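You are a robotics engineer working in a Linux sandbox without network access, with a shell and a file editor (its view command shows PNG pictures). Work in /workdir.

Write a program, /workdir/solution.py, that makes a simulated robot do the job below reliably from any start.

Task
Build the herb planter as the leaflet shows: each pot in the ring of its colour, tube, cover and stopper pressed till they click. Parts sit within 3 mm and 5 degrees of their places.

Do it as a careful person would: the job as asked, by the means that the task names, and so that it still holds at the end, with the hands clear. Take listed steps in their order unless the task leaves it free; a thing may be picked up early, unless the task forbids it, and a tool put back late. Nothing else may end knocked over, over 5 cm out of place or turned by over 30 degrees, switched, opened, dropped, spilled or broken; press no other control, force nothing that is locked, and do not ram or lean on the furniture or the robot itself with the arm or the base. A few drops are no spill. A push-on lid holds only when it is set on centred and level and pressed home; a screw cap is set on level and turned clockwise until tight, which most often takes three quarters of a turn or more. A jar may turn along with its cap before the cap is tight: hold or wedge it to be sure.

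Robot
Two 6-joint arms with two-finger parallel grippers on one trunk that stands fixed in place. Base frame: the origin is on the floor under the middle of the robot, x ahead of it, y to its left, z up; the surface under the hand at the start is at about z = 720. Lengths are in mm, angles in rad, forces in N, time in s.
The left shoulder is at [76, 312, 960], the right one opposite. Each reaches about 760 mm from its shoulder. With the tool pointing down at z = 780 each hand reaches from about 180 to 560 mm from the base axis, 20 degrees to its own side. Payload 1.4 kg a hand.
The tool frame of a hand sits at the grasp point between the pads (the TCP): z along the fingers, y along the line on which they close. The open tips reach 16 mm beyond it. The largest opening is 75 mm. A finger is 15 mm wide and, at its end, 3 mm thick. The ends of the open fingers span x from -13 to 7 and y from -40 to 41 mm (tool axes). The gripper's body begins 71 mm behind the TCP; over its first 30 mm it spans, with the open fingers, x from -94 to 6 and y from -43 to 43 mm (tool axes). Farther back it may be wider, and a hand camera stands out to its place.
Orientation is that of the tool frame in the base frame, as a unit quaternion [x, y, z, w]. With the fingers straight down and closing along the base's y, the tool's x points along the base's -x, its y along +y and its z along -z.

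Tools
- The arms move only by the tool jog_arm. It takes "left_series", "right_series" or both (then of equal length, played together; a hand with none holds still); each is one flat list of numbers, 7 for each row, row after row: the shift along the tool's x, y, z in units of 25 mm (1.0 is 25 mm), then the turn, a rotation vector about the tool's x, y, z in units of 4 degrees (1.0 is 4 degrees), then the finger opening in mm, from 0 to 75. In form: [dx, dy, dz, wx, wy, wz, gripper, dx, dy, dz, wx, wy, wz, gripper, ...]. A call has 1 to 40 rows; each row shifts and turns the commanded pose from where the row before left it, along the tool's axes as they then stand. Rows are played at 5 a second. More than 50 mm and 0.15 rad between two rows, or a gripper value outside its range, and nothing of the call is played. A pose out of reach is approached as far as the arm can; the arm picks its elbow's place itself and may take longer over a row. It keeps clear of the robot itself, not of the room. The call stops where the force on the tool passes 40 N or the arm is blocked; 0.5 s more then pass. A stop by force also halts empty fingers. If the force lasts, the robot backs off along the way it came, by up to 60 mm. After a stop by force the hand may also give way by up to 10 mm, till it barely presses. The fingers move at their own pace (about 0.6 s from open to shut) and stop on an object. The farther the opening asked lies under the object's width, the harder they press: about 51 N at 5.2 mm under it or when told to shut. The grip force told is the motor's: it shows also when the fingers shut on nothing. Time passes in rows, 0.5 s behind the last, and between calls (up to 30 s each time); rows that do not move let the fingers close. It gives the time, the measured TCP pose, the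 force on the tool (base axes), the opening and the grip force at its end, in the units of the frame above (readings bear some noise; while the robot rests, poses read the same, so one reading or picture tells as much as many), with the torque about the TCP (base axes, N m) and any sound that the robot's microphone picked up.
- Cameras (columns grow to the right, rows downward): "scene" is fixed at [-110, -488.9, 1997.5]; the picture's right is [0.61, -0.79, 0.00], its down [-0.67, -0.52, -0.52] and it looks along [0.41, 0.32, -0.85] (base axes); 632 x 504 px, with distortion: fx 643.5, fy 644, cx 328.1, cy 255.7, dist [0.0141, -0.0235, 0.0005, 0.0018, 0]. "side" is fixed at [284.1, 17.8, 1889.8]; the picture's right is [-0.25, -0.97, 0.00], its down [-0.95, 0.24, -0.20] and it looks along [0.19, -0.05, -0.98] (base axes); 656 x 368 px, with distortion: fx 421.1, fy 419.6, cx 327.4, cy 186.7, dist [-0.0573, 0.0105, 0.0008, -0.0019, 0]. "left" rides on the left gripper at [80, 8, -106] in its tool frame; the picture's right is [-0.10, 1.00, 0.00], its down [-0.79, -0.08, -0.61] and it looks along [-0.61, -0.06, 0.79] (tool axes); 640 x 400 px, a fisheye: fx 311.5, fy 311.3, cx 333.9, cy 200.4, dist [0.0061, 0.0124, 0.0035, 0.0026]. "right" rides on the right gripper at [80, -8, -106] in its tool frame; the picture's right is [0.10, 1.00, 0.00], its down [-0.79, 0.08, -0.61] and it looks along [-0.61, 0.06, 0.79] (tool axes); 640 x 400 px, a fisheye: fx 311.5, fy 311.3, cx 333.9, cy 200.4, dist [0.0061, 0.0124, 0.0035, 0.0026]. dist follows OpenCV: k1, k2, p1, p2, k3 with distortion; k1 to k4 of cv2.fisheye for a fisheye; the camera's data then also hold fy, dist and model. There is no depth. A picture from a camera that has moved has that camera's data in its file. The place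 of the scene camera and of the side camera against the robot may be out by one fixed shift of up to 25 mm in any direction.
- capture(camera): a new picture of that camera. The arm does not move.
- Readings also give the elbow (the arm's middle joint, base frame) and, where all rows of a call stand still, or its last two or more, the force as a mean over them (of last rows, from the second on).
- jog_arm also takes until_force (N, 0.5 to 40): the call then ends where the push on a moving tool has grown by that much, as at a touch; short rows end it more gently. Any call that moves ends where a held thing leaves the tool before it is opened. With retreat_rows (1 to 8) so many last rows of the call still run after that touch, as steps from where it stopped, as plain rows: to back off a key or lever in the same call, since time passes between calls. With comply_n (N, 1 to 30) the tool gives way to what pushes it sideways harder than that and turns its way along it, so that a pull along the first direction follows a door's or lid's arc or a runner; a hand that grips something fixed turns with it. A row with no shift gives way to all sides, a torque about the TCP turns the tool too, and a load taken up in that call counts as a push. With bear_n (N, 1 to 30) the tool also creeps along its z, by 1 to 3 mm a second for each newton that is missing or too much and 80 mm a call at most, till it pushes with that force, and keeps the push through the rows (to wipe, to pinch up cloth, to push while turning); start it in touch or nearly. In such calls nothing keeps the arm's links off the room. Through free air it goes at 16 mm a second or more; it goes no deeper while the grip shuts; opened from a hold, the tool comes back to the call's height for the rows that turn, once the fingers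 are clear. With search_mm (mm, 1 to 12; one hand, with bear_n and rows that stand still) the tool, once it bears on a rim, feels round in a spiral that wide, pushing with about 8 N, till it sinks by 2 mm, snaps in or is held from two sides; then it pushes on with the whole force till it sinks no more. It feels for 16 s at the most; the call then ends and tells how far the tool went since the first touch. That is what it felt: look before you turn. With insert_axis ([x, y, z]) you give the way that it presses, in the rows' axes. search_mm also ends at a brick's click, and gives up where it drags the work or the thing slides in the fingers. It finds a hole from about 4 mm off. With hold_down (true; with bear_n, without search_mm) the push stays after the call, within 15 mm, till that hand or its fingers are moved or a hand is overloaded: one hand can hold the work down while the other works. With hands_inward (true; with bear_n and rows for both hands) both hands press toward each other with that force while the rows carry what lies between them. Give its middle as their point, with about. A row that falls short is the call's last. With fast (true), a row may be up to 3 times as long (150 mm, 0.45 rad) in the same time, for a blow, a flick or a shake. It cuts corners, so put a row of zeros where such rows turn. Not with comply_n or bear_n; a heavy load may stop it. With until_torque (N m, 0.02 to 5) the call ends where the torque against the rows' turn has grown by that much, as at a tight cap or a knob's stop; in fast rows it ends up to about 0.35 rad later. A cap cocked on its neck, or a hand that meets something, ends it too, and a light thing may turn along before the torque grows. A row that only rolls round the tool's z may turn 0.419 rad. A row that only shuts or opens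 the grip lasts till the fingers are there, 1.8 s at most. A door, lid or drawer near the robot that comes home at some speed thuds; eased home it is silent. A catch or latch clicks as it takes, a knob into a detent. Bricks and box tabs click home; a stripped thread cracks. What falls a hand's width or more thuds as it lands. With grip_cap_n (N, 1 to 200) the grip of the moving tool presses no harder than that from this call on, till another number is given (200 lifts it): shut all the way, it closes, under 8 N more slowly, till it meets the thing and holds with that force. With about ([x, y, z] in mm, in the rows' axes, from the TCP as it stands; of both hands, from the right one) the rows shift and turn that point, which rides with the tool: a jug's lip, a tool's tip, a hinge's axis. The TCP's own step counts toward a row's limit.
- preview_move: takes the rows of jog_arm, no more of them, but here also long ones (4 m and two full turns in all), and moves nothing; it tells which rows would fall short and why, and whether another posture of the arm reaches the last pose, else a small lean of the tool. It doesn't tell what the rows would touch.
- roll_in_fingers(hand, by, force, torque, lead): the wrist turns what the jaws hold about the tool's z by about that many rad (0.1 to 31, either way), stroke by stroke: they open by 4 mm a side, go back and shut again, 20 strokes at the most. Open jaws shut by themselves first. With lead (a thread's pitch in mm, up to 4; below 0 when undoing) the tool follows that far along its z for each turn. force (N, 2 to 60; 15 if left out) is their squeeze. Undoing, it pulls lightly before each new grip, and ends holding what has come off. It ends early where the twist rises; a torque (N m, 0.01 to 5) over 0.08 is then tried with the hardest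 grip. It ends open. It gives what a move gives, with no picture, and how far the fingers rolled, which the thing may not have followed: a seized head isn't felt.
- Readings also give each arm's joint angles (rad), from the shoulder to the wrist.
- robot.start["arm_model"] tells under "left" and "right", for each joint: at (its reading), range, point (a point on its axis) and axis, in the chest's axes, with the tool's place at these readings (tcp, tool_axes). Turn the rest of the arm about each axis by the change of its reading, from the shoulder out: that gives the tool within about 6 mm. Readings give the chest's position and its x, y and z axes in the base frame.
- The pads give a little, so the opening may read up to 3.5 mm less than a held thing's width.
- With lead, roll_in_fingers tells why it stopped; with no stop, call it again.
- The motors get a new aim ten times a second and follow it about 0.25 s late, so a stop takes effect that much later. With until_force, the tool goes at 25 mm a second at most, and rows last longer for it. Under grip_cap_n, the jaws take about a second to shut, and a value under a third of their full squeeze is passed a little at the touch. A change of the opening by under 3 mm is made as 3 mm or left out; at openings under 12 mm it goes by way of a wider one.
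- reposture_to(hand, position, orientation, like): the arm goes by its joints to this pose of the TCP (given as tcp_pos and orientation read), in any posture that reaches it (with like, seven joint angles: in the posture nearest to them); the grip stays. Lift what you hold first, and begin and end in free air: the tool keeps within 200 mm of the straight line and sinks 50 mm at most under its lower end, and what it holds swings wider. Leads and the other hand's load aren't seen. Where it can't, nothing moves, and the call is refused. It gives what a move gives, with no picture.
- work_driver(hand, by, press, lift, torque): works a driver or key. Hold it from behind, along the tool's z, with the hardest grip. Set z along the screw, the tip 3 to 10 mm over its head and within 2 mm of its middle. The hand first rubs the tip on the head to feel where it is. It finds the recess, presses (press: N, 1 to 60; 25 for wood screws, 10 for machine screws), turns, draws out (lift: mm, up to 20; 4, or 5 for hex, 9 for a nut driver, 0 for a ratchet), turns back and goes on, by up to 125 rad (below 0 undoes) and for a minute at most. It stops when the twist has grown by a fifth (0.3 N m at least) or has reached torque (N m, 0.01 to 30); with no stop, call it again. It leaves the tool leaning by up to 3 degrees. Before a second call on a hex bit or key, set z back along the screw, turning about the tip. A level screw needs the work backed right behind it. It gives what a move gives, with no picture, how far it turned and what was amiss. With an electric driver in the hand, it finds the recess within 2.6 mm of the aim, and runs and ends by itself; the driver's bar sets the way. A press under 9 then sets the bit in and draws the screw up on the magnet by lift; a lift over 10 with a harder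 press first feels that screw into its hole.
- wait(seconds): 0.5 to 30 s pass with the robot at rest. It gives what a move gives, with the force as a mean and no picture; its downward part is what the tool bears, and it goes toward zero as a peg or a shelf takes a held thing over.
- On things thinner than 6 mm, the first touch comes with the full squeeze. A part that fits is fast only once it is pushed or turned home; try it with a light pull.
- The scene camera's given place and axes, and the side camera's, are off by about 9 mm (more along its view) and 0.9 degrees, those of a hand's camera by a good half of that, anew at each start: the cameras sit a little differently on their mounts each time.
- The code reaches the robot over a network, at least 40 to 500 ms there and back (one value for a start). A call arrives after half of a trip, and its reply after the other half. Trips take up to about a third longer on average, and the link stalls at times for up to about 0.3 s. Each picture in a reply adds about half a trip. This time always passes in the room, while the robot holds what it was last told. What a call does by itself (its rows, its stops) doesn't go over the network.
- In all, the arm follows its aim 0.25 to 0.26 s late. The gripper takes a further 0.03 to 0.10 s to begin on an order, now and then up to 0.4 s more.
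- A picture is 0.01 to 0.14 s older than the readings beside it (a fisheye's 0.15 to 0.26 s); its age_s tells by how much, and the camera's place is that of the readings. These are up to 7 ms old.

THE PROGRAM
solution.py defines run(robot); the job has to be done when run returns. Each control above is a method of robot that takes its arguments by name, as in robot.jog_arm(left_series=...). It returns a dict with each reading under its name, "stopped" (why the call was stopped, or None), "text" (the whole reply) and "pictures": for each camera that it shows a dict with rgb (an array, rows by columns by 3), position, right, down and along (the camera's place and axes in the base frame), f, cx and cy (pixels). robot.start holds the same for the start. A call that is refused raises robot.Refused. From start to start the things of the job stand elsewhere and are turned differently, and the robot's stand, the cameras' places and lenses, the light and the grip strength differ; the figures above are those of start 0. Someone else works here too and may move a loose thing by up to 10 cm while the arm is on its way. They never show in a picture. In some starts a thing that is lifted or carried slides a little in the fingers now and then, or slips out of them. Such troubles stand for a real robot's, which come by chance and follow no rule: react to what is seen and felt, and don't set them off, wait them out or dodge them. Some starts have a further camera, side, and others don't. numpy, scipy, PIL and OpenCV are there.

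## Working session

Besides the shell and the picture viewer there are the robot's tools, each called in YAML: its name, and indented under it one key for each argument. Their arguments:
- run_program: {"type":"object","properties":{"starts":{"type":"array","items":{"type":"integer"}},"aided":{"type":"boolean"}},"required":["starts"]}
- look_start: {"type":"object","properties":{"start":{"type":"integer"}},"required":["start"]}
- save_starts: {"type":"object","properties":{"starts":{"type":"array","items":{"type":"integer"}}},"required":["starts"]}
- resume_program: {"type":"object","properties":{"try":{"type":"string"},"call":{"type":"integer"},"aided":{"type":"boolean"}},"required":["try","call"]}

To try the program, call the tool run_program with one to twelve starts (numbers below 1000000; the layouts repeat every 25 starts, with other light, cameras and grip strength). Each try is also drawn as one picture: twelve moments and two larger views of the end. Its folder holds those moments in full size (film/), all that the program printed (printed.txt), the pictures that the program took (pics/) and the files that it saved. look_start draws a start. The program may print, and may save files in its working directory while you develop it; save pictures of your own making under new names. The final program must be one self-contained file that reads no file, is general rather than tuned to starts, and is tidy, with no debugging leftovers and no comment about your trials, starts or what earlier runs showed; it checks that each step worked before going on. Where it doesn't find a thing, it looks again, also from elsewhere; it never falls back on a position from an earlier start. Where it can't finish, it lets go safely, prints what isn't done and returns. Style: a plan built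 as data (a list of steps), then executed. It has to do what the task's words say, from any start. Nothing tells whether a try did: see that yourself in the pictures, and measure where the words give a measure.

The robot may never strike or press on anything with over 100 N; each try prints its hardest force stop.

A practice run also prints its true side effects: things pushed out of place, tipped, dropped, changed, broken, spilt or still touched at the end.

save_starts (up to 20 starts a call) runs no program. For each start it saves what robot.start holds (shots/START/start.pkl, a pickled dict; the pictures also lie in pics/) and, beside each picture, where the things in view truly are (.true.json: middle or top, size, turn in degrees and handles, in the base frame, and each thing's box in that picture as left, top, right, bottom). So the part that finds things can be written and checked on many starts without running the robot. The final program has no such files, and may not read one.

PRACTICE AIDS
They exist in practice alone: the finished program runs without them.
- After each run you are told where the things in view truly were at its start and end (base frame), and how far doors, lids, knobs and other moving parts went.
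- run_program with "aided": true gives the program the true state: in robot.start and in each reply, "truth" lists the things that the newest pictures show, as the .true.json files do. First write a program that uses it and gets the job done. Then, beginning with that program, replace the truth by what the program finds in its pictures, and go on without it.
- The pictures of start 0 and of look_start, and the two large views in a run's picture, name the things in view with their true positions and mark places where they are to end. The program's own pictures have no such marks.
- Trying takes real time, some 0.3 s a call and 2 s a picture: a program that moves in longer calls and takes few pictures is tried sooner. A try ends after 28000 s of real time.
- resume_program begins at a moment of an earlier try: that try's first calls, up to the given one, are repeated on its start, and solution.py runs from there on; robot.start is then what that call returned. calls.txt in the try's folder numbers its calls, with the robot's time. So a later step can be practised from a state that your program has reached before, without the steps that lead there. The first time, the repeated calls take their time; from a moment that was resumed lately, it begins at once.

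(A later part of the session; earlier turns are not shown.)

run_program:
  starts: [100,101,102,103,104,105,106,107,108,109,110,111]

```text
start 100: the program ran to its end; ended at 1287 s after 849 calls; force stops 0; side effects: none; picture: runs/055_start100/film.png
truly, at the start (base frame, mm): teal planter middle [594.0, -75.0, 755.0], turned -95.0 degrees; planter deck middle [403.0, -327.0, 751.0], turned -91.0 degrees; basil pot middle [580.0, 196.0, 778.0], turned 60.0 degrees; purple basil pot middle [450.0, 159.0, 777.0], turned -12.0 degrees; oregano pot middle [486.0, 312.0, 776.0], turned -16.0 degrees; level float middle [591.0, -370.0, 779.0], turned -90.0 degrees; gauge tube middle [498.0, -276.0, 745.0], turned -33.0 degrees; gauge cover middle [543.0, -402.0, 747.0], turned 162.0 degrees; filler stopper middle [342.0, 112.0, 741.0], turned 136.0 degrees; herb pot board middle [488.0, 240.0, 725.0], turned -88.0 degrees; planter parts board middle [511.0, -359.0, 734.0], turned -90.0 degrees
truly, at the end (base frame, mm): teal planter middle [371.0, -54.0, 755.0], turned -90.0 degrees; planter deck middle [372.0, -54.0, 803.0], turned -90.0 degrees; basil pot middle [357.0, -5.0, 800.0], turned 102.0 degrees; purple basil pot middle [357.0, -72.0, 799.0], turned -79.0 degrees; oregano pot middle [355.0, -140.0, 798.0], turned -94.0 degrees; level float middle [394.0, 46.0, 790.0], turned -31.0 degrees; gauge tube middle [394.0, 46.0, 780.0], turned 171.0 degrees; gauge cover middle [394.0, 46.0, 838.0], turned 140.0 degrees; filler stopper middle [344.0, 46.0, 800.0], turned 106.0 degrees; planter parts board middle [511.0, -359.0, 734.0], turned -90.0 degrees; herb pot board middle [488.0, 240.0, 725.0], turned -88.0 degrees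; red towel middle [549.0, 502.0, 742.0], its own corners [[506.0, 397.0, 746.0], [638.0, 437.0, 723.0], [559.0, 464.0, 780.0], [450.0, 609.0, 723.0]], 19% lying open
The planter is built.

start 101: the program ran to its end; ended at 1037 s after 685 calls; force stops 0; side effects: none; picture: runs/055_start101/film.png
truly, at the start (base frame, mm): teal planter middle [565.0, 50.0, 755.0], turned -90.0 degrees; planter deck middle [371.0, -239.0, 751.0], turned -88.0 degrees; basil pot middle [564.0, 235.0, 778.0], turned 58.0 degrees; purple basil pot middle [444.0, 236.0, 777.0], turned -131.0 degrees; oregano pot middle [319.0, 229.0, 776.0], turned 70.0 degrees; level float middle [532.0, -242.0, 779.0], turned -88.0 degrees; gauge tube middle [467.0, -208.0, 745.0], turned 160.0 degrees; gauge cover middle [493.0, -340.0, 747.0], turned -100.0 degrees; filler stopper middle [566.0, 305.0, 741.0], turned -83.0 degrees; herb pot board middle [457.0, 341.0, 725.0], turned -92.0 degrees; planter parts board middle [451.0, -236.0, 734.0], turned -88.0 degrees; red towel middle [499.0, 602.0, 742.0], its own corners [[456.0, 497.0, 746.0], [588.0, 537.0, 723.0], [509.0, 564.0, 780.0], [400.0, 709.0, 723.0]], 19% lying open
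truly, at the end (base frame, mm): teal planter middle [386.0, 37.0, 755.0], turned -89.0 degrees; planter deck middle [386.0, 36.0, 803.0], turned -90.0 degrees; basil pot middle [370.0, 84.0, 800.0], turned 73.0 degrees; purple basil pot middle [370.0, 17.0, 799.0], turned -160.0 degrees; oregano pot middle [371.0, -50.0, 798.0], turned -19.0 degrees; level float middle [409.0, 136.0, 790.0], turned -15.0 degrees; gauge tube middle [408.0, 136.0, 780.0], turned 148.0 degrees; gauge cover middle [408.0, 136.0, 838.0], turned -47.0 degrees; filler stopper middle [358.0, 136.0, 800.0], turned 99.0 degrees; herb pot board middle [457.0, 341.0, 725.0], turned -92.0 degrees; planter parts board middle [451.0, -236.0, 734.0], turned -88.0 degrees; red towel middle [499.0, 602.0, 742.0], its own corners [[456.0, 497.0, 746.0], [588.0, 537.0, 723.0], [509.0, 564.0, 780.0], [400.0, 709.0, 723.0]], 19% lying open
press the cover on: the cover is not before the fingers
The planter is built.

start 102: the program ran to its end; ended at 1205 s after 847 calls; force stops 0; side effects: none; picture: runs/055_start102/film.png
truly, at the start (base frame, mm): teal planter middle [544.0, -7.0, 755.0], turned -90.0 degrees; planter deck middle [372.0, -290.0, 751.0], turned -90.0 degrees; basil pot middle [536.0, 255.0, 778.0], turned 154.0 degrees; purple basil pot middle [307.0, 180.0, 777.0], turned -100.0 degrees; oregano pot middle [353.0, 371.0, 776.0], turned -174.0 degrees; level float middle [532.0, -299.0, 779.0], turned -90.0 degrees; gauge tube middle [530.0, -368.0, 745.0], turned 119.0 degrees; gauge cover middle [480.0, -250.0, 747.0], turned -107.0 degrees; filler stopper middle [619.0, 156.0, 733.0], turned -28.0 degrees; herb pot board middle [439.0, 286.0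, 725.0], turned -91.0 degrees; planter parts board middle [452.0, -290.0, 734.0], turned -90.0 degrees; red towel middle [499.0, 552.0, 742.0], its own corners [[456.0, 447.0, 746.0], [588.0, 487.0, 723.0], [509.0, 514.0, 780.0], [400.0, 659.0, 723.0]], 19% lying open
truly, at the end (base frame, mm): teal planter middle [401.0, -8.0, 755.0], turned -90.0 degrees; planter deck middle [401.0, -8.0, 803.0], turned -90.0 degrees; basil pot middle [384.0, 41.0, 800.0], turned -176.0 degrees; purple basil pot middle [385.0, -27.0, 799.0], turned -159.0 degrees; oregano pot middle [385.0, -94.0, 798.0], turned 115.0 degrees; level float middle [423.0, 92.0, 790.0], turned -48.0 degrees; gauge tube middle [423.0, 92.0, 780.0], turned 114.0 degrees; gauge cover middle [423.0, 92.0, 838.0], turned 74.0 degrees; filler stopper middle [373.0, 92.0, 800.0], turned -122.0 degrees; herb pot board middle [439.0, 286.0, 725.0], turned -91.0 degrees; planter parts board middle [452.0, -290.0, 734.0], turned -90.0 degrees; red towel middle [499.0, 552.0, 742.0], its own corners [[456.0, 447.0, 746.0], [588.0, 487.0, 723.0], [509.0, 514.0, 780.0], [400.0, 659.0, 723.0]], 19% lying open
press the tube in: the right arm was stopped on its way
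press the cover on: the cover is not before the fingers
The planter is built.

start 103: the program ran to its end; ended at 1090 s after 814 calls; force stops 0; side effects: none; picture: runs/055_start103/film.png
truly, at the start (base frame, mm): teal planter middle [565.0, 0.0, 755.0], turned -90.0 degrees; planter deck middle [349.0, -377.0, 751.0], turned -128.0 degrees; basil pot middle [528.0, 302.0, 778.0], turned 72.0 degrees; purple basil pot middle [394.0, 229.0, 777.0], turned -99.0 degrees; oregano pot middle [624.0, 295.0, 776.0], turned 91.0 degrees; level float middle [515.0, -314.0, 779.0], turned -96.0 degrees; gauge tube middle [535.0, -366.0, 745.0], turned -107.0 degrees; gauge cover middle [416.0, -175.0, 747.0], turned -14.0 degrees; filler stopper middle [571.0, 194.0, 741.0], turned -81.0 degrees; herb pot board middle [471.0, 282.0, 725.0], turned -88.0 degrees; planter parts board middle [436.0, -296.0, 734.0], turned -96.0 degrees; red towel middle [499.0, 552.0, 742.0], its own corners [[456.0, 447.0, 746.0], [588.0, 487.0, 723.0], [509.0, 514.0, 780.0], [400.0, 659.0, 723.0]], 19% lying open
truly, at the end (base frame, mm): teal planter middle [390.0, 14.0, 755.0], turned -89.0 degrees; planter deck middle [390.0, 14.0, 803.0], turned -89.0 degrees; basil pot middle [373.0, 63.0, 800.0], turned 113.0 degrees; purple basil pot middle [374.0, -5.0, 799.0], turned 169.0 degrees; oregano pot middle [376.0, -72.0, 798.0], turned 1.0 degrees; level float middle [411.0, 114.0, 790.0], turned -70.0 degrees; gauge tube middle [411.0, 115.0, 780.0], turned 135.0 degrees; gauge cover middle [411.0, 115.0, 838.0], turned 95.0 degrees; filler stopper middle [361.0, 114.0, 800.0], turned -37.0 degrees; planter parts board middle [436.0, -296.0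, 734.0], turned -96.0 degrees; herb pot board middle [471.0, 282.0, 725.0], turned -88.0 degrees; red towel middle [499.0, 552.0, 742.0], its own corners [[456.0, 447.0, 746.0], [588.0, 487.0, 723.0], [509.0, 514.0, 780.0], [400.0, 659.0, 723.0]], 19% lying open
lay the deck into the planter: the right arm was stopped on its way
The planter is built.

start 104: the program ran to its end; ended at 1593 s after 1028 calls; force stops 0; side effects: none; picture: runs/055_start104/film.png
truly, at the start (base frame, mm): teal planter middle [551.0, -60.0, 755.0], turned -99.0 degrees; planter deck middle [444.0, -403.0, 751.0], turned -80.0 degrees; basil pot middle [553.0, 150.0, 778.0], turned -88.0 degrees; purple basil pot middle [380.0, 187.0, 777.0], turned 116.0 degrees; oregano pot middle [639.0, 231.0, 776.0], turned 167.0 degrees; level float middle [575.0, -389.0, 779.0], turned -90.0 degrees; gauge tube middle [559.0, -312.0, 745.0], turned 155.0 degrees; gauge cover middle [562.0, -250.0, 747.0], turned -162.0 degrees; filler stopper middle [558.0, 333.0, 741.0], turned 131.0 degrees; planter parts board middle [495.0, -379.0, 734.0], turned -90.0 degrees; herb pot board middle [508.0, 236.0, 725.0], turned -91.0 degrees
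truly, at the end (base frame, mm): teal planter middle [398.0, -28.0, 755.0], turned -91.0 degrees; planter deck middle [398.0, -28.0, 803.0], turned -91.0 degrees; basil pot middle [383.0, 20.0, 800.0], turned 148.0 degrees; purple basil pot middle [381.0, -48.0, 799.0], turned -36.0 degrees; oregano pot middle [380.0, -114.0, 798.0], turned 105.0 degrees; level float middle [422.0, 72.0, 790.0], turned -87.0 degrees; gauge tube middle [422.0, 71.0, 780.0], turned 137.0 degrees; gauge cover middle [422.0, 71.0, 838.0], turned -1.0 degrees; filler stopper middle [372.0, 72.0, 800.0], turned 56.0 degrees; planter parts board middle [495.0, -379.0, 734.0], turned -90.0 degrees; red towel middle [549.0, 502.0, 742.0], its own corners [[506.0, 397.0, 746.0], [638.0, 437.0, 723.0], [559.0, 464.0, 780.0], [450.0, 609.0, 723.0]], 19% lying open; herb pot board middle [508.0, 236.0, 725.0], turned -91.0 degrees
press the cover on: the cover is not before the fingers
press the cover on: the cover is not before the fingers
press the cover on: the left arm was stopped on its way
press the cover on: the left arm was stopped on its way
press the cover on: the cover is not before the fingers
press the cover on: the cover has left the fingers
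The planter is built.

start 105: the program ran to its end; ended at 1076 s after 718 calls; force stops 0; side effects: none; picture: runs/055_start105/film.png
truly, at the start (base frame, mm): teal planter middle [546.0, -6.0, 755.0], turned -84.0 degrees; planter deck middle [368.0, -274.0, 751.0], turned -93.0 degrees; basil pot middle [568.0, 169.0, 778.0], turned 94.0 degrees; purple basil pot middle [309.0, 219.0, 777.0], turned 119.0 degrees; oregano pot middle [347.0, 360.0, 776.0], turned -122.0 degrees; level float middle [516.0, -329.0, 779.0], turned -89.0 degrees; gauge tube middle [616.0, -408.0, 740.0], turned -87.0 degrees; gauge cover middle [509.0, -402.0, 747.0], turned -55.0 degrees; filler stopper middle [539.0, 369.0, 741.0], turned -150.0 degrees; planter parts board middle [436.0, -321.0, 734.0], turned -89.0 degrees; herb pot board middle [455.0, 290.0, 725.0], turned -90.0 degrees
truly, at the end (base frame, mm): teal planter middle [390.0, 10.0, 755.0], turned -91.0 degrees; planter deck middle [391.0, 9.0, 803.0], turned -91.0 degrees; basil pot middle [375.0, 58.0, 800.0], turned -11.0 degrees; purple basil pot middle [374.0, -10.0, 799.0], turned 147.0 degrees; oregano pot middle [374.0, -77.0, 798.0], turned 163.0 degrees; level float middle [414.0, 109.0, 791.0], turned -81.0 degrees; gauge tube middle [414.0, 109.0, 781.0], turned 18.0 degrees; gauge cover middle [414.0, 109.0, 839.0], turned 148.0 degrees; filler stopper middle [364.0, 110.0, 800.0], turned -105.0 degrees; planter parts board middle [436.0, -323.0, 734.0], turned -89.0 degrees; herb pot board middle [455.0, 290.0, 725.0], turned -90.0 degrees; red towel middle [499.0, 552.0, 742.0], its own corners [[456.0, 447.0, 746.0], [588.0, 487.0, 723.0], [509.0, 514.0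, 780.0], [400.0, 659.0, 723.0]], 19% lying open
press the cover on: the right arm was stopped on its way
The planter is built.

start 106: the program ran to its end; ended at 1249 s after 867 calls; force stops 0; side effects: none; picture: runs/055_start106/film.png
truly, at the start (base frame, mm): teal planter middle [519.0, -196.0, 755.0], turned -92.0 degrees; planter deck middle [365.0, -496.0, 751.0], turned -96.0 degrees; basil pot middle [310.0, 119.0, 778.0], turned 42.0 degrees; purple basil pot middle [558.0, 240.0, 777.0], turned 117.0 degrees; oregano pot middle [483.0, 37.0, 776.0], turned -73.0 degrees; level float middle [524.0, -522.0, 779.0], turned -96.0 degrees; gauge tube middle [578.0, -546.0, 745.0], turned 130.0 degrees; gauge cover middle [574.0, -426.0, 747.0], turned -85.0 degrees; filler stopper middle [416.0, 23.0, 741.0], turned -87.0 degrees; red towel middle [499.0, 402.0, 742.0], its own corners [[456.0, 297.0, 746.0], [588.0, 337.0, 723.0], [509.0, 364.0, 780.0], [400.0, 510.0, 723.0]], 19% lying open; planter parts board middle [445.0, -504.0, 734.0], turned -96.0 degrees; herb pot board middle [448.0, 143.0, 725.0], turned -89.0 degrees
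truly, at the end (base frame, mm): teal planter middle [396.0, -137.0, 755.0], turned -91.0 degrees; planter deck middle [397.0, -136.0, 803.0], turned -91.0 degrees; basil pot middle [382.0, -89.0, 800.0], turned -19.0 degrees; purple basil pot middle [380.0, -155.0, 799.0], turned 152.0 degrees; oregano pot middle [379.0, -222.0, 798.0], turned -135.0 degrees; level float middle [420.0, -37.0, 790.0], turned -12.0 degrees; gauge tube middle [420.0, -37.0, 780.0], turned 119.0 degrees; gauge cover middle [420.0, -37.0, 838.0], turned -119.0 degrees; filler stopper middle [370.0, -36.0, 800.0], turned 139.0 degrees; planter parts board middle [445.0, -504.0, 734.0], turned -96.0 degrees; red towel middle [499.0, 402.0, 742.0], its own corners [[456.0, 297.0, 746.0], [588.0, 337.0, 723.0], [509.0, 364.0, 780.0], [400.0, 510.0, 723.0]], 19% lying open; herb pot board middle [448.0, 143.0, 725.0], turned -89.0 degrees
lay the deck into the planter: the right arm was stopped on its way
set the purple pot in its ring: the left arm was stopped on its way
The planter is built.

start 107: the program ran to its end; ended at 1139 s after 794 calls; force stops 0; side effects: none; picture: runs/055_start107/film.png
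truly, at the start (base frame, mm): teal planter middle [515.0, -50.0, 755.0], turned -90.0 degrees; planter deck middle [290.0, -383.0, 751.0], turned -91.0 degrees; basil pot middle [526.0, 211.0, 778.0], turned -68.0 degrees; purple basil pot middle [393.0, 179.0, 777.0], turned -94.0 degrees; oregano pot middle [554.0, 131.0, 776.0], turned 97.0 degrees; level float middle [486.0, -364.0, 779.0], turned -91.0 degrees; gauge tube middle [388.0, -386.0, 745.0], turned 35.0 degrees; gauge cover middle [447.0, -297.0, 747.0], turned -96.0 degrees; filler stopper middle [382.0, 249.0, 741.0], turned -53.0 degrees; herb pot board middle [418.0, 233.0, 725.0], turned -89.0 degrees; red towel middle [449.0, 502.0, 742.0], its own corners [[406.0, 397.0, 746.0], [538.0, 437.0, 723.0], [459.0, 464.0, 780.0], [350.0, 610.0, 723.0]], 19% lying open; planter parts board middle [406.0, -352.0, 734.0], turned -91.0 degrees
truly, at the end (base frame, mm): teal planter middle [378.0, -55.0, 755.0], turned -90.0 degrees; planter deck middle [377.0, -54.0, 803.0], turned -90.0 degrees; basil pot middle [362.0, -7.0, 800.0], turned -126.0 degrees; purple basil pot middle [362.0, -74.0, 799.0], turned -124.0 degrees; oregano pot middle [361.0, -141.0, 798.0], turned 36.0 degrees; level float middle [400.0, 46.0, 790.0], turned -59.0 degrees; gauge tube middle [400.0, 45.0, 780.0], turned 83.0 degrees; gauge cover middle [400.0, 45.0, 838.0], turned 78.0 degrees; filler stopper middle [350.0, 46.0, 800.0], turned 137.0 degrees; planter parts board middle [406.0, -352.0, 734.0], turned -91.0 degrees; red towel middle [449.0, 502.0, 742.0], its own corners [[406.0, 397.0, 746.0], [538.0, 437.0, 723.0], [459.0, 464.0, 780.0], [350.0, 610.0, 723.0]], 19% lying open; herb pot board middle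 [418.0, 233.0, 725.0], turned -89.0 degrees
press the tube in: the tube is not before the fingers
The planter is built.

start 108: the program ran to its end; ended at 1163 s after 866 calls; force stops 0; side effects: none; picture: runs/055_start108/film.png
truly, at the start (base frame, mm): teal planter middle [565.0, 0.0, 755.0], turned -90.0 degrees; planter deck middle [321.0, -317.0, 751.0], turned -79.0 degrees; basil pot middle [531.0, 178.0, 778.0], turned 119.0 degrees; purple basil pot middle [426.0, 164.0, 777.0], turned 95.0 degrees; oregano pot middle [347.0, 106.0, 747.0], turned 9.0 degrees; level float middle [525.0, -295.0, 779.0], turned -84.0 degrees; gauge tube middle [509.0, -379.0, 745.0], turned 144.0 degrees; gauge cover middle [440.0, -289.0, 747.0], turned -38.0 degrees; filler stopper middle [367.0, 220.0, 741.0], turned 117.0 degrees; herb pot board middle [431.0, 289.0, 725.0], turned -91.0 degrees; planter parts board middle [444.0, -293.0, 734.0], turned -84.0 degrees
truly, at the end (base frame, mm): teal planter middle [377.0, -22.0, 755.0], turned -91.0 degrees; planter deck middle [378.0, -23.0, 803.0], turned -91.0 degrees; basil pot middle [363.0, 26.0, 800.0], turned 133.0 degrees; purple basil pot middle [362.0, -42.0, 799.0], turned 33.0 degrees; oregano pot middle [361.0, -108.0, 798.0], turned -35.0 degrees; level float middle [402.0, 77.0, 790.0], turned -62.0 degrees; gauge tube middle [402.0, 77.0, 780.0], turned 103.0 degrees; gauge cover middle [402.0, 77.0, 838.0], turned 103.0 degrees; filler stopper middle [352.0, 78.0, 800.0], turned 11.0 degrees; herb pot board middle [431.0, 289.0, 725.0], turned -91.0 degrees; planter parts board middle [444.0, -293.0, 734.0], turned -84.0 degrees; red towel middle [499.0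, 552.0, 742.0], its own corners [[456.0, 447.0, 746.0], [588.0, 487.0, 723.0], [509.0, 514.0, 780.0], [400.0, 659.0, 723.0]], 19% lying open
The planter is built.

start 109: the program ran to its end; ended at 1236 s after 833 calls; force stops 0; side effects: none; picture: runs/055_start109/film.png
truly, at the start (base frame, mm): teal planter middle [544.0, -113.0, 755.0], turned -96.0 degrees; planter deck middle [368.0, -457.0, 751.0], turned -119.0 degrees; basil pot middle [531.0, 273.0, 778.0], turned 84.0 degrees; purple basil pot middle [503.0, 146.0, 777.0], turned -168.0 degrees; oregano pot middle [612.0, 101.0, 776.0], turned 153.0 degrees; level float middle [511.0, -424.0, 779.0], turned -92.0 degrees; gauge tube middle [571.0, -411.0, 745.0], turned 99.0 degrees; gauge cover middle [578.0, -319.0, 747.0], turned -129.0 degrees; filler stopper middle [358.0, 57.0, 741.0], turned -159.0 degrees; herb pot board middle [469.0, 183.0, 725.0], turned -90.0 degrees; planter parts board middle [432.0, -411.0, 734.0], turned -92.0 degrees; red towel middle [499.0, 452.0, 742.0], its own corners [[456.0, 347.0, 746.0], [588.0, 387.0, 723.0], [509.0, 414.0, 780.0], [400.0, 559.0, 723.0]], 19% lying open
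truly, at the end (base frame, mm): teal planter middle [391.0, -124.0, 755.0], turned -90.0 degrees; planter deck middle [391.0, -124.0, 803.0], turned -90.0 degrees; basil pot middle [375.0, -77.0, 800.0], turned -8.0 degrees; purple basil pot middle [375.0, -143.0, 799.0], turned 131.0 degrees; oregano pot middle [375.0, -210.0, 798.0], turned 93.0 degrees; level float middle [414.0, -24.0, 790.0], turned -7.0 degrees; gauge tube middle [413.0, -24.0, 780.0], turned 62.0 degrees; gauge cover middle [413.0, -24.0, 838.0], turned 29.0 degrees; filler stopper middle [363.0, -24.0, 800.0], turned -175.0 degrees; planter parts board middle [432.0, -411.0, 734.0], turned -92.0 degrees; red towel middle [499.0, 452.0, 742.0], its own corners [[456.0, 347.0, 746.0], [588.0, 387.0, 723.0], [509.0, 414.0, 780.0], [400.0, 559.0, 723.0]], 19% lying open; herb pot board middle [469.0, 183.0, 725.0], turned -90.0 degrees
press the stopper in: the stopper is not before the fingers
press the cover on: the left arm was stopped on its way
The planter is built.

start 110: the program ran to its end; ended at 1082 s after 662 calls; force stops 0; side effects: none; picture: runs/055_start110/film.png
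truly, at the start (base frame, mm): teal planter middle [546.0, -49.0, 755.0], turned -83.0 degrees; planter deck middle [375.0, -388.0, 751.0], turned 81.0 degrees; basil pot middle [296.0, 216.0, 778.0], turned -118.0 degrees; purple basil pot middle [483.0, 165.0, 777.0], turned -28.0 degrees; oregano pot middle [384.0, 319.0, 776.0], turned 113.0 degrees; level float middle [528.0, -370.0, 779.0], turned -96.0 degrees; gauge tube middle [539.0, -420.0, 745.0], turned 73.0 degrees; gauge cover middle [477.0, -442.0, 747.0], turned 56.0 degrees; filler stopper middle [458.0, 296.0, 741.0], turned 148.0 degrees; herb pot board middle [438.0, 236.0, 725.0], turned -90.0 degrees; planter parts board middle [449.0, -352.0, 734.0], turned -96.0 degrees; red towel middle [499.0, 502.0, 742.0], its own corners [[456.0, 397.0, 746.0], [588.0, 437.0, 723.0], [509.0, 464.0, 780.0], [400.0, 609.0, 723.0]], 19% lying open
truly, at the end (base frame, mm): teal planter middle [375.0, -41.0, 755.0], turned -92.0 degrees; planter deck middle [375.0, -41.0, 803.0], turned -92.0 degrees; basil pot middle [361.0, 8.0, 800.0], turned -121.0 degrees; purple basil pot middle [359.0, -59.0, 799.0], turned -133.0 degrees; oregano pot middle [356.0, -127.0, 798.0], turned -13.0 degrees; level float middle [400.0, 59.0, 790.0], turned 19.0 degrees; gauge tube middle [400.0, 58.0, 780.0], turned 147.0 degrees; gauge cover middle [400.0, 58.0, 838.0], turned -118.0 degrees; filler stopper middle [350.0, 60.0, 800.0], turned 85.0 degrees; planter parts board middle [449.0, -352.0, 734.0], turned -96.0 degrees; red towel middle [499.0, 502.0, 742.0], its own corners [[456.0, 397.0, 746.0], [588.0, 437.0, 723.0], [509.0, 464.0, 780.0], [400.0, 609.0, 723.0]], 19% lying open; herb pot board middle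 [438.0, 236.0, 725.0], turned -90.0 degrees
The planter is built.

start 111: the program ran to its end; ended at 1462 s after 931 calls; force stops 0; side effects: none; picture: runs/055_start111/film.png
truly, at the start (base frame, mm): teal planter middle [515.0, -12.0, 755.0], turned -89.0 degrees; planter deck middle [351.0, -325.0, 751.0], turned -80.0 degrees; basil pot middle [687.0, 237.0, 747.0], turned 80.0 degrees; purple basil pot middle [547.0, 213.0, 777.0], turned 85.0 degrees; oregano pot middle [391.0, 108.0, 746.0], turned -166.0 degrees; level float middle [524.0, -320.0, 779.0], turned -85.0 degrees; gauge tube middle [535.0, -368.0, 745.0], turned -46.0 degrees; gauge cover middle [590.0, -379.0, 747.0], turned 144.0 degrees; filler stopper middle [531.0, 329.0, 741.0], turned -93.0 degrees; red towel middle [499.0, 552.0, 742.0], its own corners [[456.0, 447.0, 746.0], [588.0, 487.0, 723.0], [509.0, 514.0, 780.0], [400.0, 659.0, 723.0]], 19% lying open; planter parts board middle [444.0, -318.0, 734.0], turned -85.0 degrees; herb pot board middle [455.0, 290.0, 725.0], turned -90.0 degrees
truly, at the end (base frame, mm): teal planter middle [396.0, -13.0, 755.0], turned -91.0 degrees; planter deck middle [397.0, -14.0, 803.0], turned -91.0 degrees; basil pot middle [382.0, 34.0, 800.0], turned 3.0 degrees; purple basil pot middle [380.0, -33.0, 799.0], turned 37.0 degrees; oregano pot middle [379.0, -100.0, 798.0], turned -141.0 degrees; level float middle [421.0, 86.0, 790.0], turned 1.0 degrees; gauge tube middle [421.0, 86.0, 780.0], turned 106.0 degrees; gauge cover middle [421.0, 86.0, 838.0], turned 145.0 degrees; filler stopper middle [371.0, 87.0, 800.0], turned 177.0 degrees; planter parts board middle [444.0, -318.0, 734.0],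 turned -85.0 degrees; herb pot board middle [455.0, 290.0, 725.0], turned -90.0 degrees; red towel middle [499.0, 552.0, 742.0], its own corners [[456.0, 447.0, 746.0], [588.0, 487.0, 723.0], [509.0, 514.0, 780.0], [400.0, 659.0, 723.0]], 19% lying open
The planter is built.
```

View /workdir/runs/055_start105/film.png

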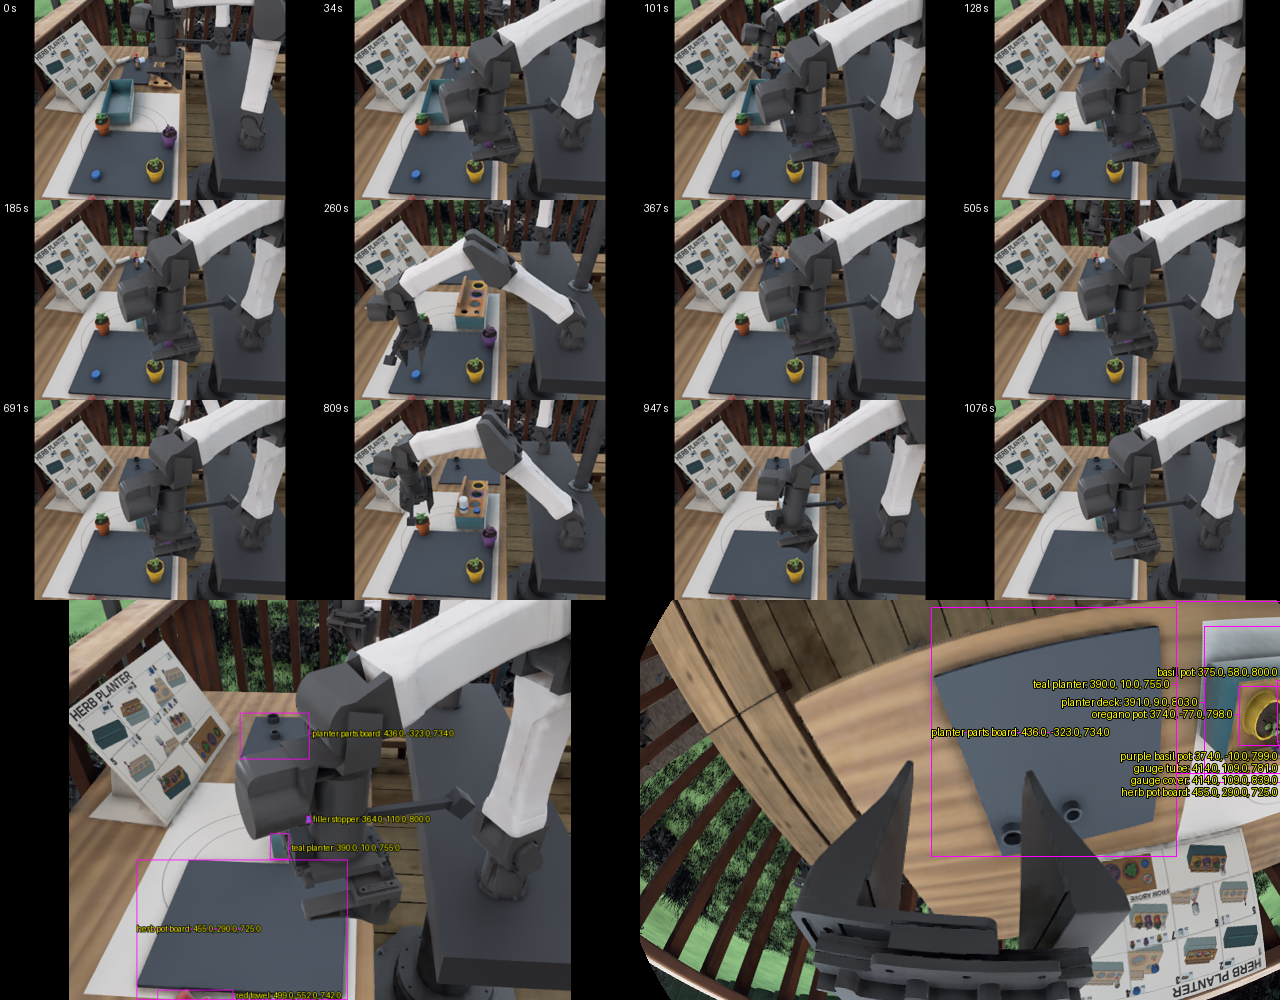

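View /workdir/runs/055_start104/film.png

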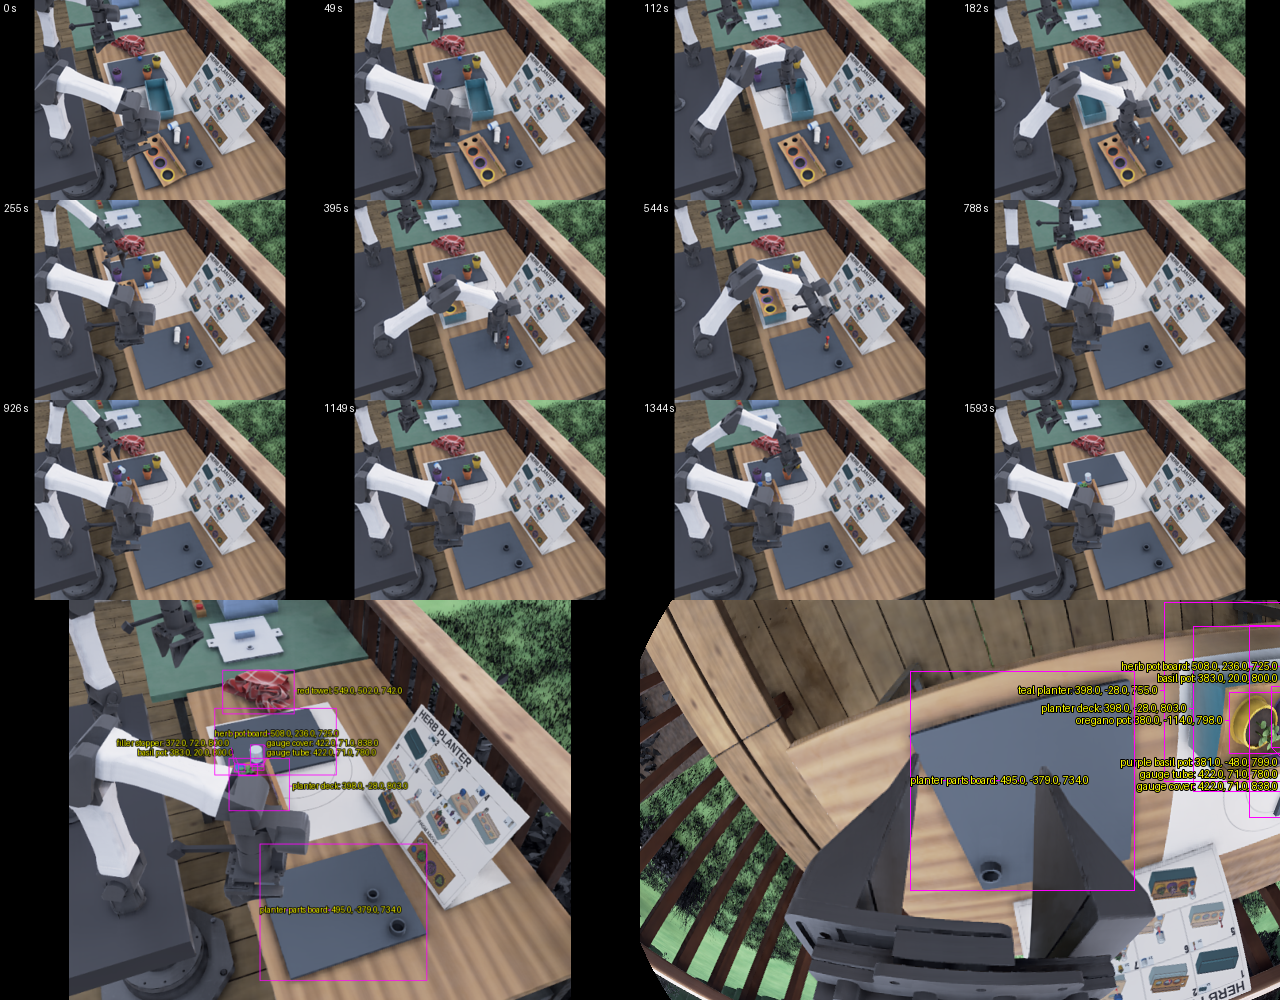

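```bash
cd /workdir && ls runs/055_start105 && head -c 1500 runs/055_start105/calls.txt; echo; for s in 100 101 102 103 104 105 106 107 108 109 110 111; do echo "$s: clicks $(grep -ci click runs/055_start$s/calls.txt) thuds $(grep -ci thud runs/055_start$s/calls.txt)"; done
```

```text
calls.txt
film
film.png
pics
printed.txt
solution.py
1 2.3 s jog_arm
2 3.8 s jog_arm
3 5.1 s wait
4 6.4 s wait
5 6.6 s capture
6 9.6 s jog_arm
7 10.9 s wait
8 12.2 s wait
9 12.4 s capture
10 17.5 s jog_arm
11 18.8 s wait
12 20.1 s wait
13 20.3 s capture
14 23.3 s jog_arm
15 24.6 s wait
16 25.9 s wait
17 26.1 s capture
18 28.4 s jog_arm
19 29.7 s wait
20 31.0 s wait
21 31.2 s capture
22 34.2 s jog_arm
23 35.9 s jog_arm
24 37.2 s wait
25 37.4 s capture
26 40.5 s jog_arm
27 41.8 s wait
28 43.1 s wait
29 43.3 s capture
30 48.3 s jog_arm
31 49.6 s wait
32 50.9 s wait
33 51.1 s capture
34 54.2 s jog_arm
35 55.5 s wait
36 56.8 s wait
37 57.0 s capture
38 59.2 s jog_arm
39 60.5 s wait
40 61.8 s wait
41 62.0 s capture
42 95.0 s jog_arm
43 99.4 s jog_arm
44 100.8 s wait
45 102.1 s wait
46 102.3 s capture
47 105.2 s jog_arm
48 106.5 s wait
49 107.8 s wait
50 108.0 s capture
51 110.7 s jog_arm
52 112.0 s wait
53 113.3 s wait
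54 113.5 s capture
55 115.2 s jog_arm
56 116.5 s wait
57 116.7 s capture
58 118.1 s jog_arm
59 120.0 s jog_arm
60 121.4 s wait
61 121.6 s capture
62 123.4 s jog_arm
63 127.7 s jog_arm
64 129.0 s wait
65 129.9 s jog_arm
66 131.7 s jog_arm
67 133.6 s jog_arm
68 137.5 s jog_arm
69 141.7 s jog_arm
70 143.0 s wait
71 144.3 s wait
72 144.6 s capture
73 148.0 s jog_arm
74 149.3 s wait
75 150.6 s wait
76 150.8 s capture
77 155.1 s jog_arm
78 157.3 s jog_arm
79 158.6 s wait
80 159.9 s wait
81 160.1 s capture
82 163.1 s jog_arm
83 164.4 s wait
84 165.7 s wait
85 165.9 s capture
86 168.0 s jog_arm
87 169.3 s wait
88 170.6 s wait

100: clicks 0 thuds 0
101: clicks 0 thuds 0
102: clicks 0 thuds 0
103: clicks 0 thuds 0
104: clicks 0 thuds 0
105: clicks 0 thuds 0
106: clicks 0 thuds 0
107: clicks 0 thuds 0
108: clicks 0 thuds 0
109: clicks 0 thuds 0
110: clicks 0 thuds 0
111: clicks 0 thuds 0
```

```bash
cd /workdir && grep -n -i "click" src/*.py
```

```text
src/p5_arm.py:25:        self.pressed = None  # the body that a click would come from
src/p5_arm.py:36:        if self.pressed and any(sound in str(reply.get("heard")) for sound in ("snap", "click")):
src/p8_job.py:4:# tight: it has little play there.  clicks: it has to be pressed home.  spare: how far above its seat it may be let go of.
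src/p8_job.py:6:Part = namedtuple("Part", "host seat entry tips tight clicks spare squeeze grasps other_grasps")
src/p8_job.py:230:        if PARTS[body.name].clicks or not body.placed or body.misses:
src/p8_job.py:245:        spare = 0.3 * part.entry if part.clicks and grasps is None else part.spare
src/p8_job.py:405:        """Lower a part that has entered its seat, pushing harder where it stops short, till it rests, clicks or slides."""
src/p8_job.py:409:            while not body.locked and height > -6 and force <= (GRIPPED_FORCE if part.clicks and height < 8 else GUIDING_FORCE):
src/p8_job.py:413:                if not part.clicks and height < part.spare + 2:
src/p8_job.py:420:        """Press on a part that stands in its seat with the fingertips till it clicks."""
src/p8_job.py:443:            raise Trouble(f"the {body.name} does not click")
src/p8_job.py:470:        self.driver.pressed = body if part.clicks else None
src/p8_job.py:493:        if body.locked or body.round and not part.clicks and self.misfit(body).up < part.spare + 4:
src/p8_job.py:524:                if PARTS[name].clicks and self.depth(body) > PARTS[name].entry - 6:
```

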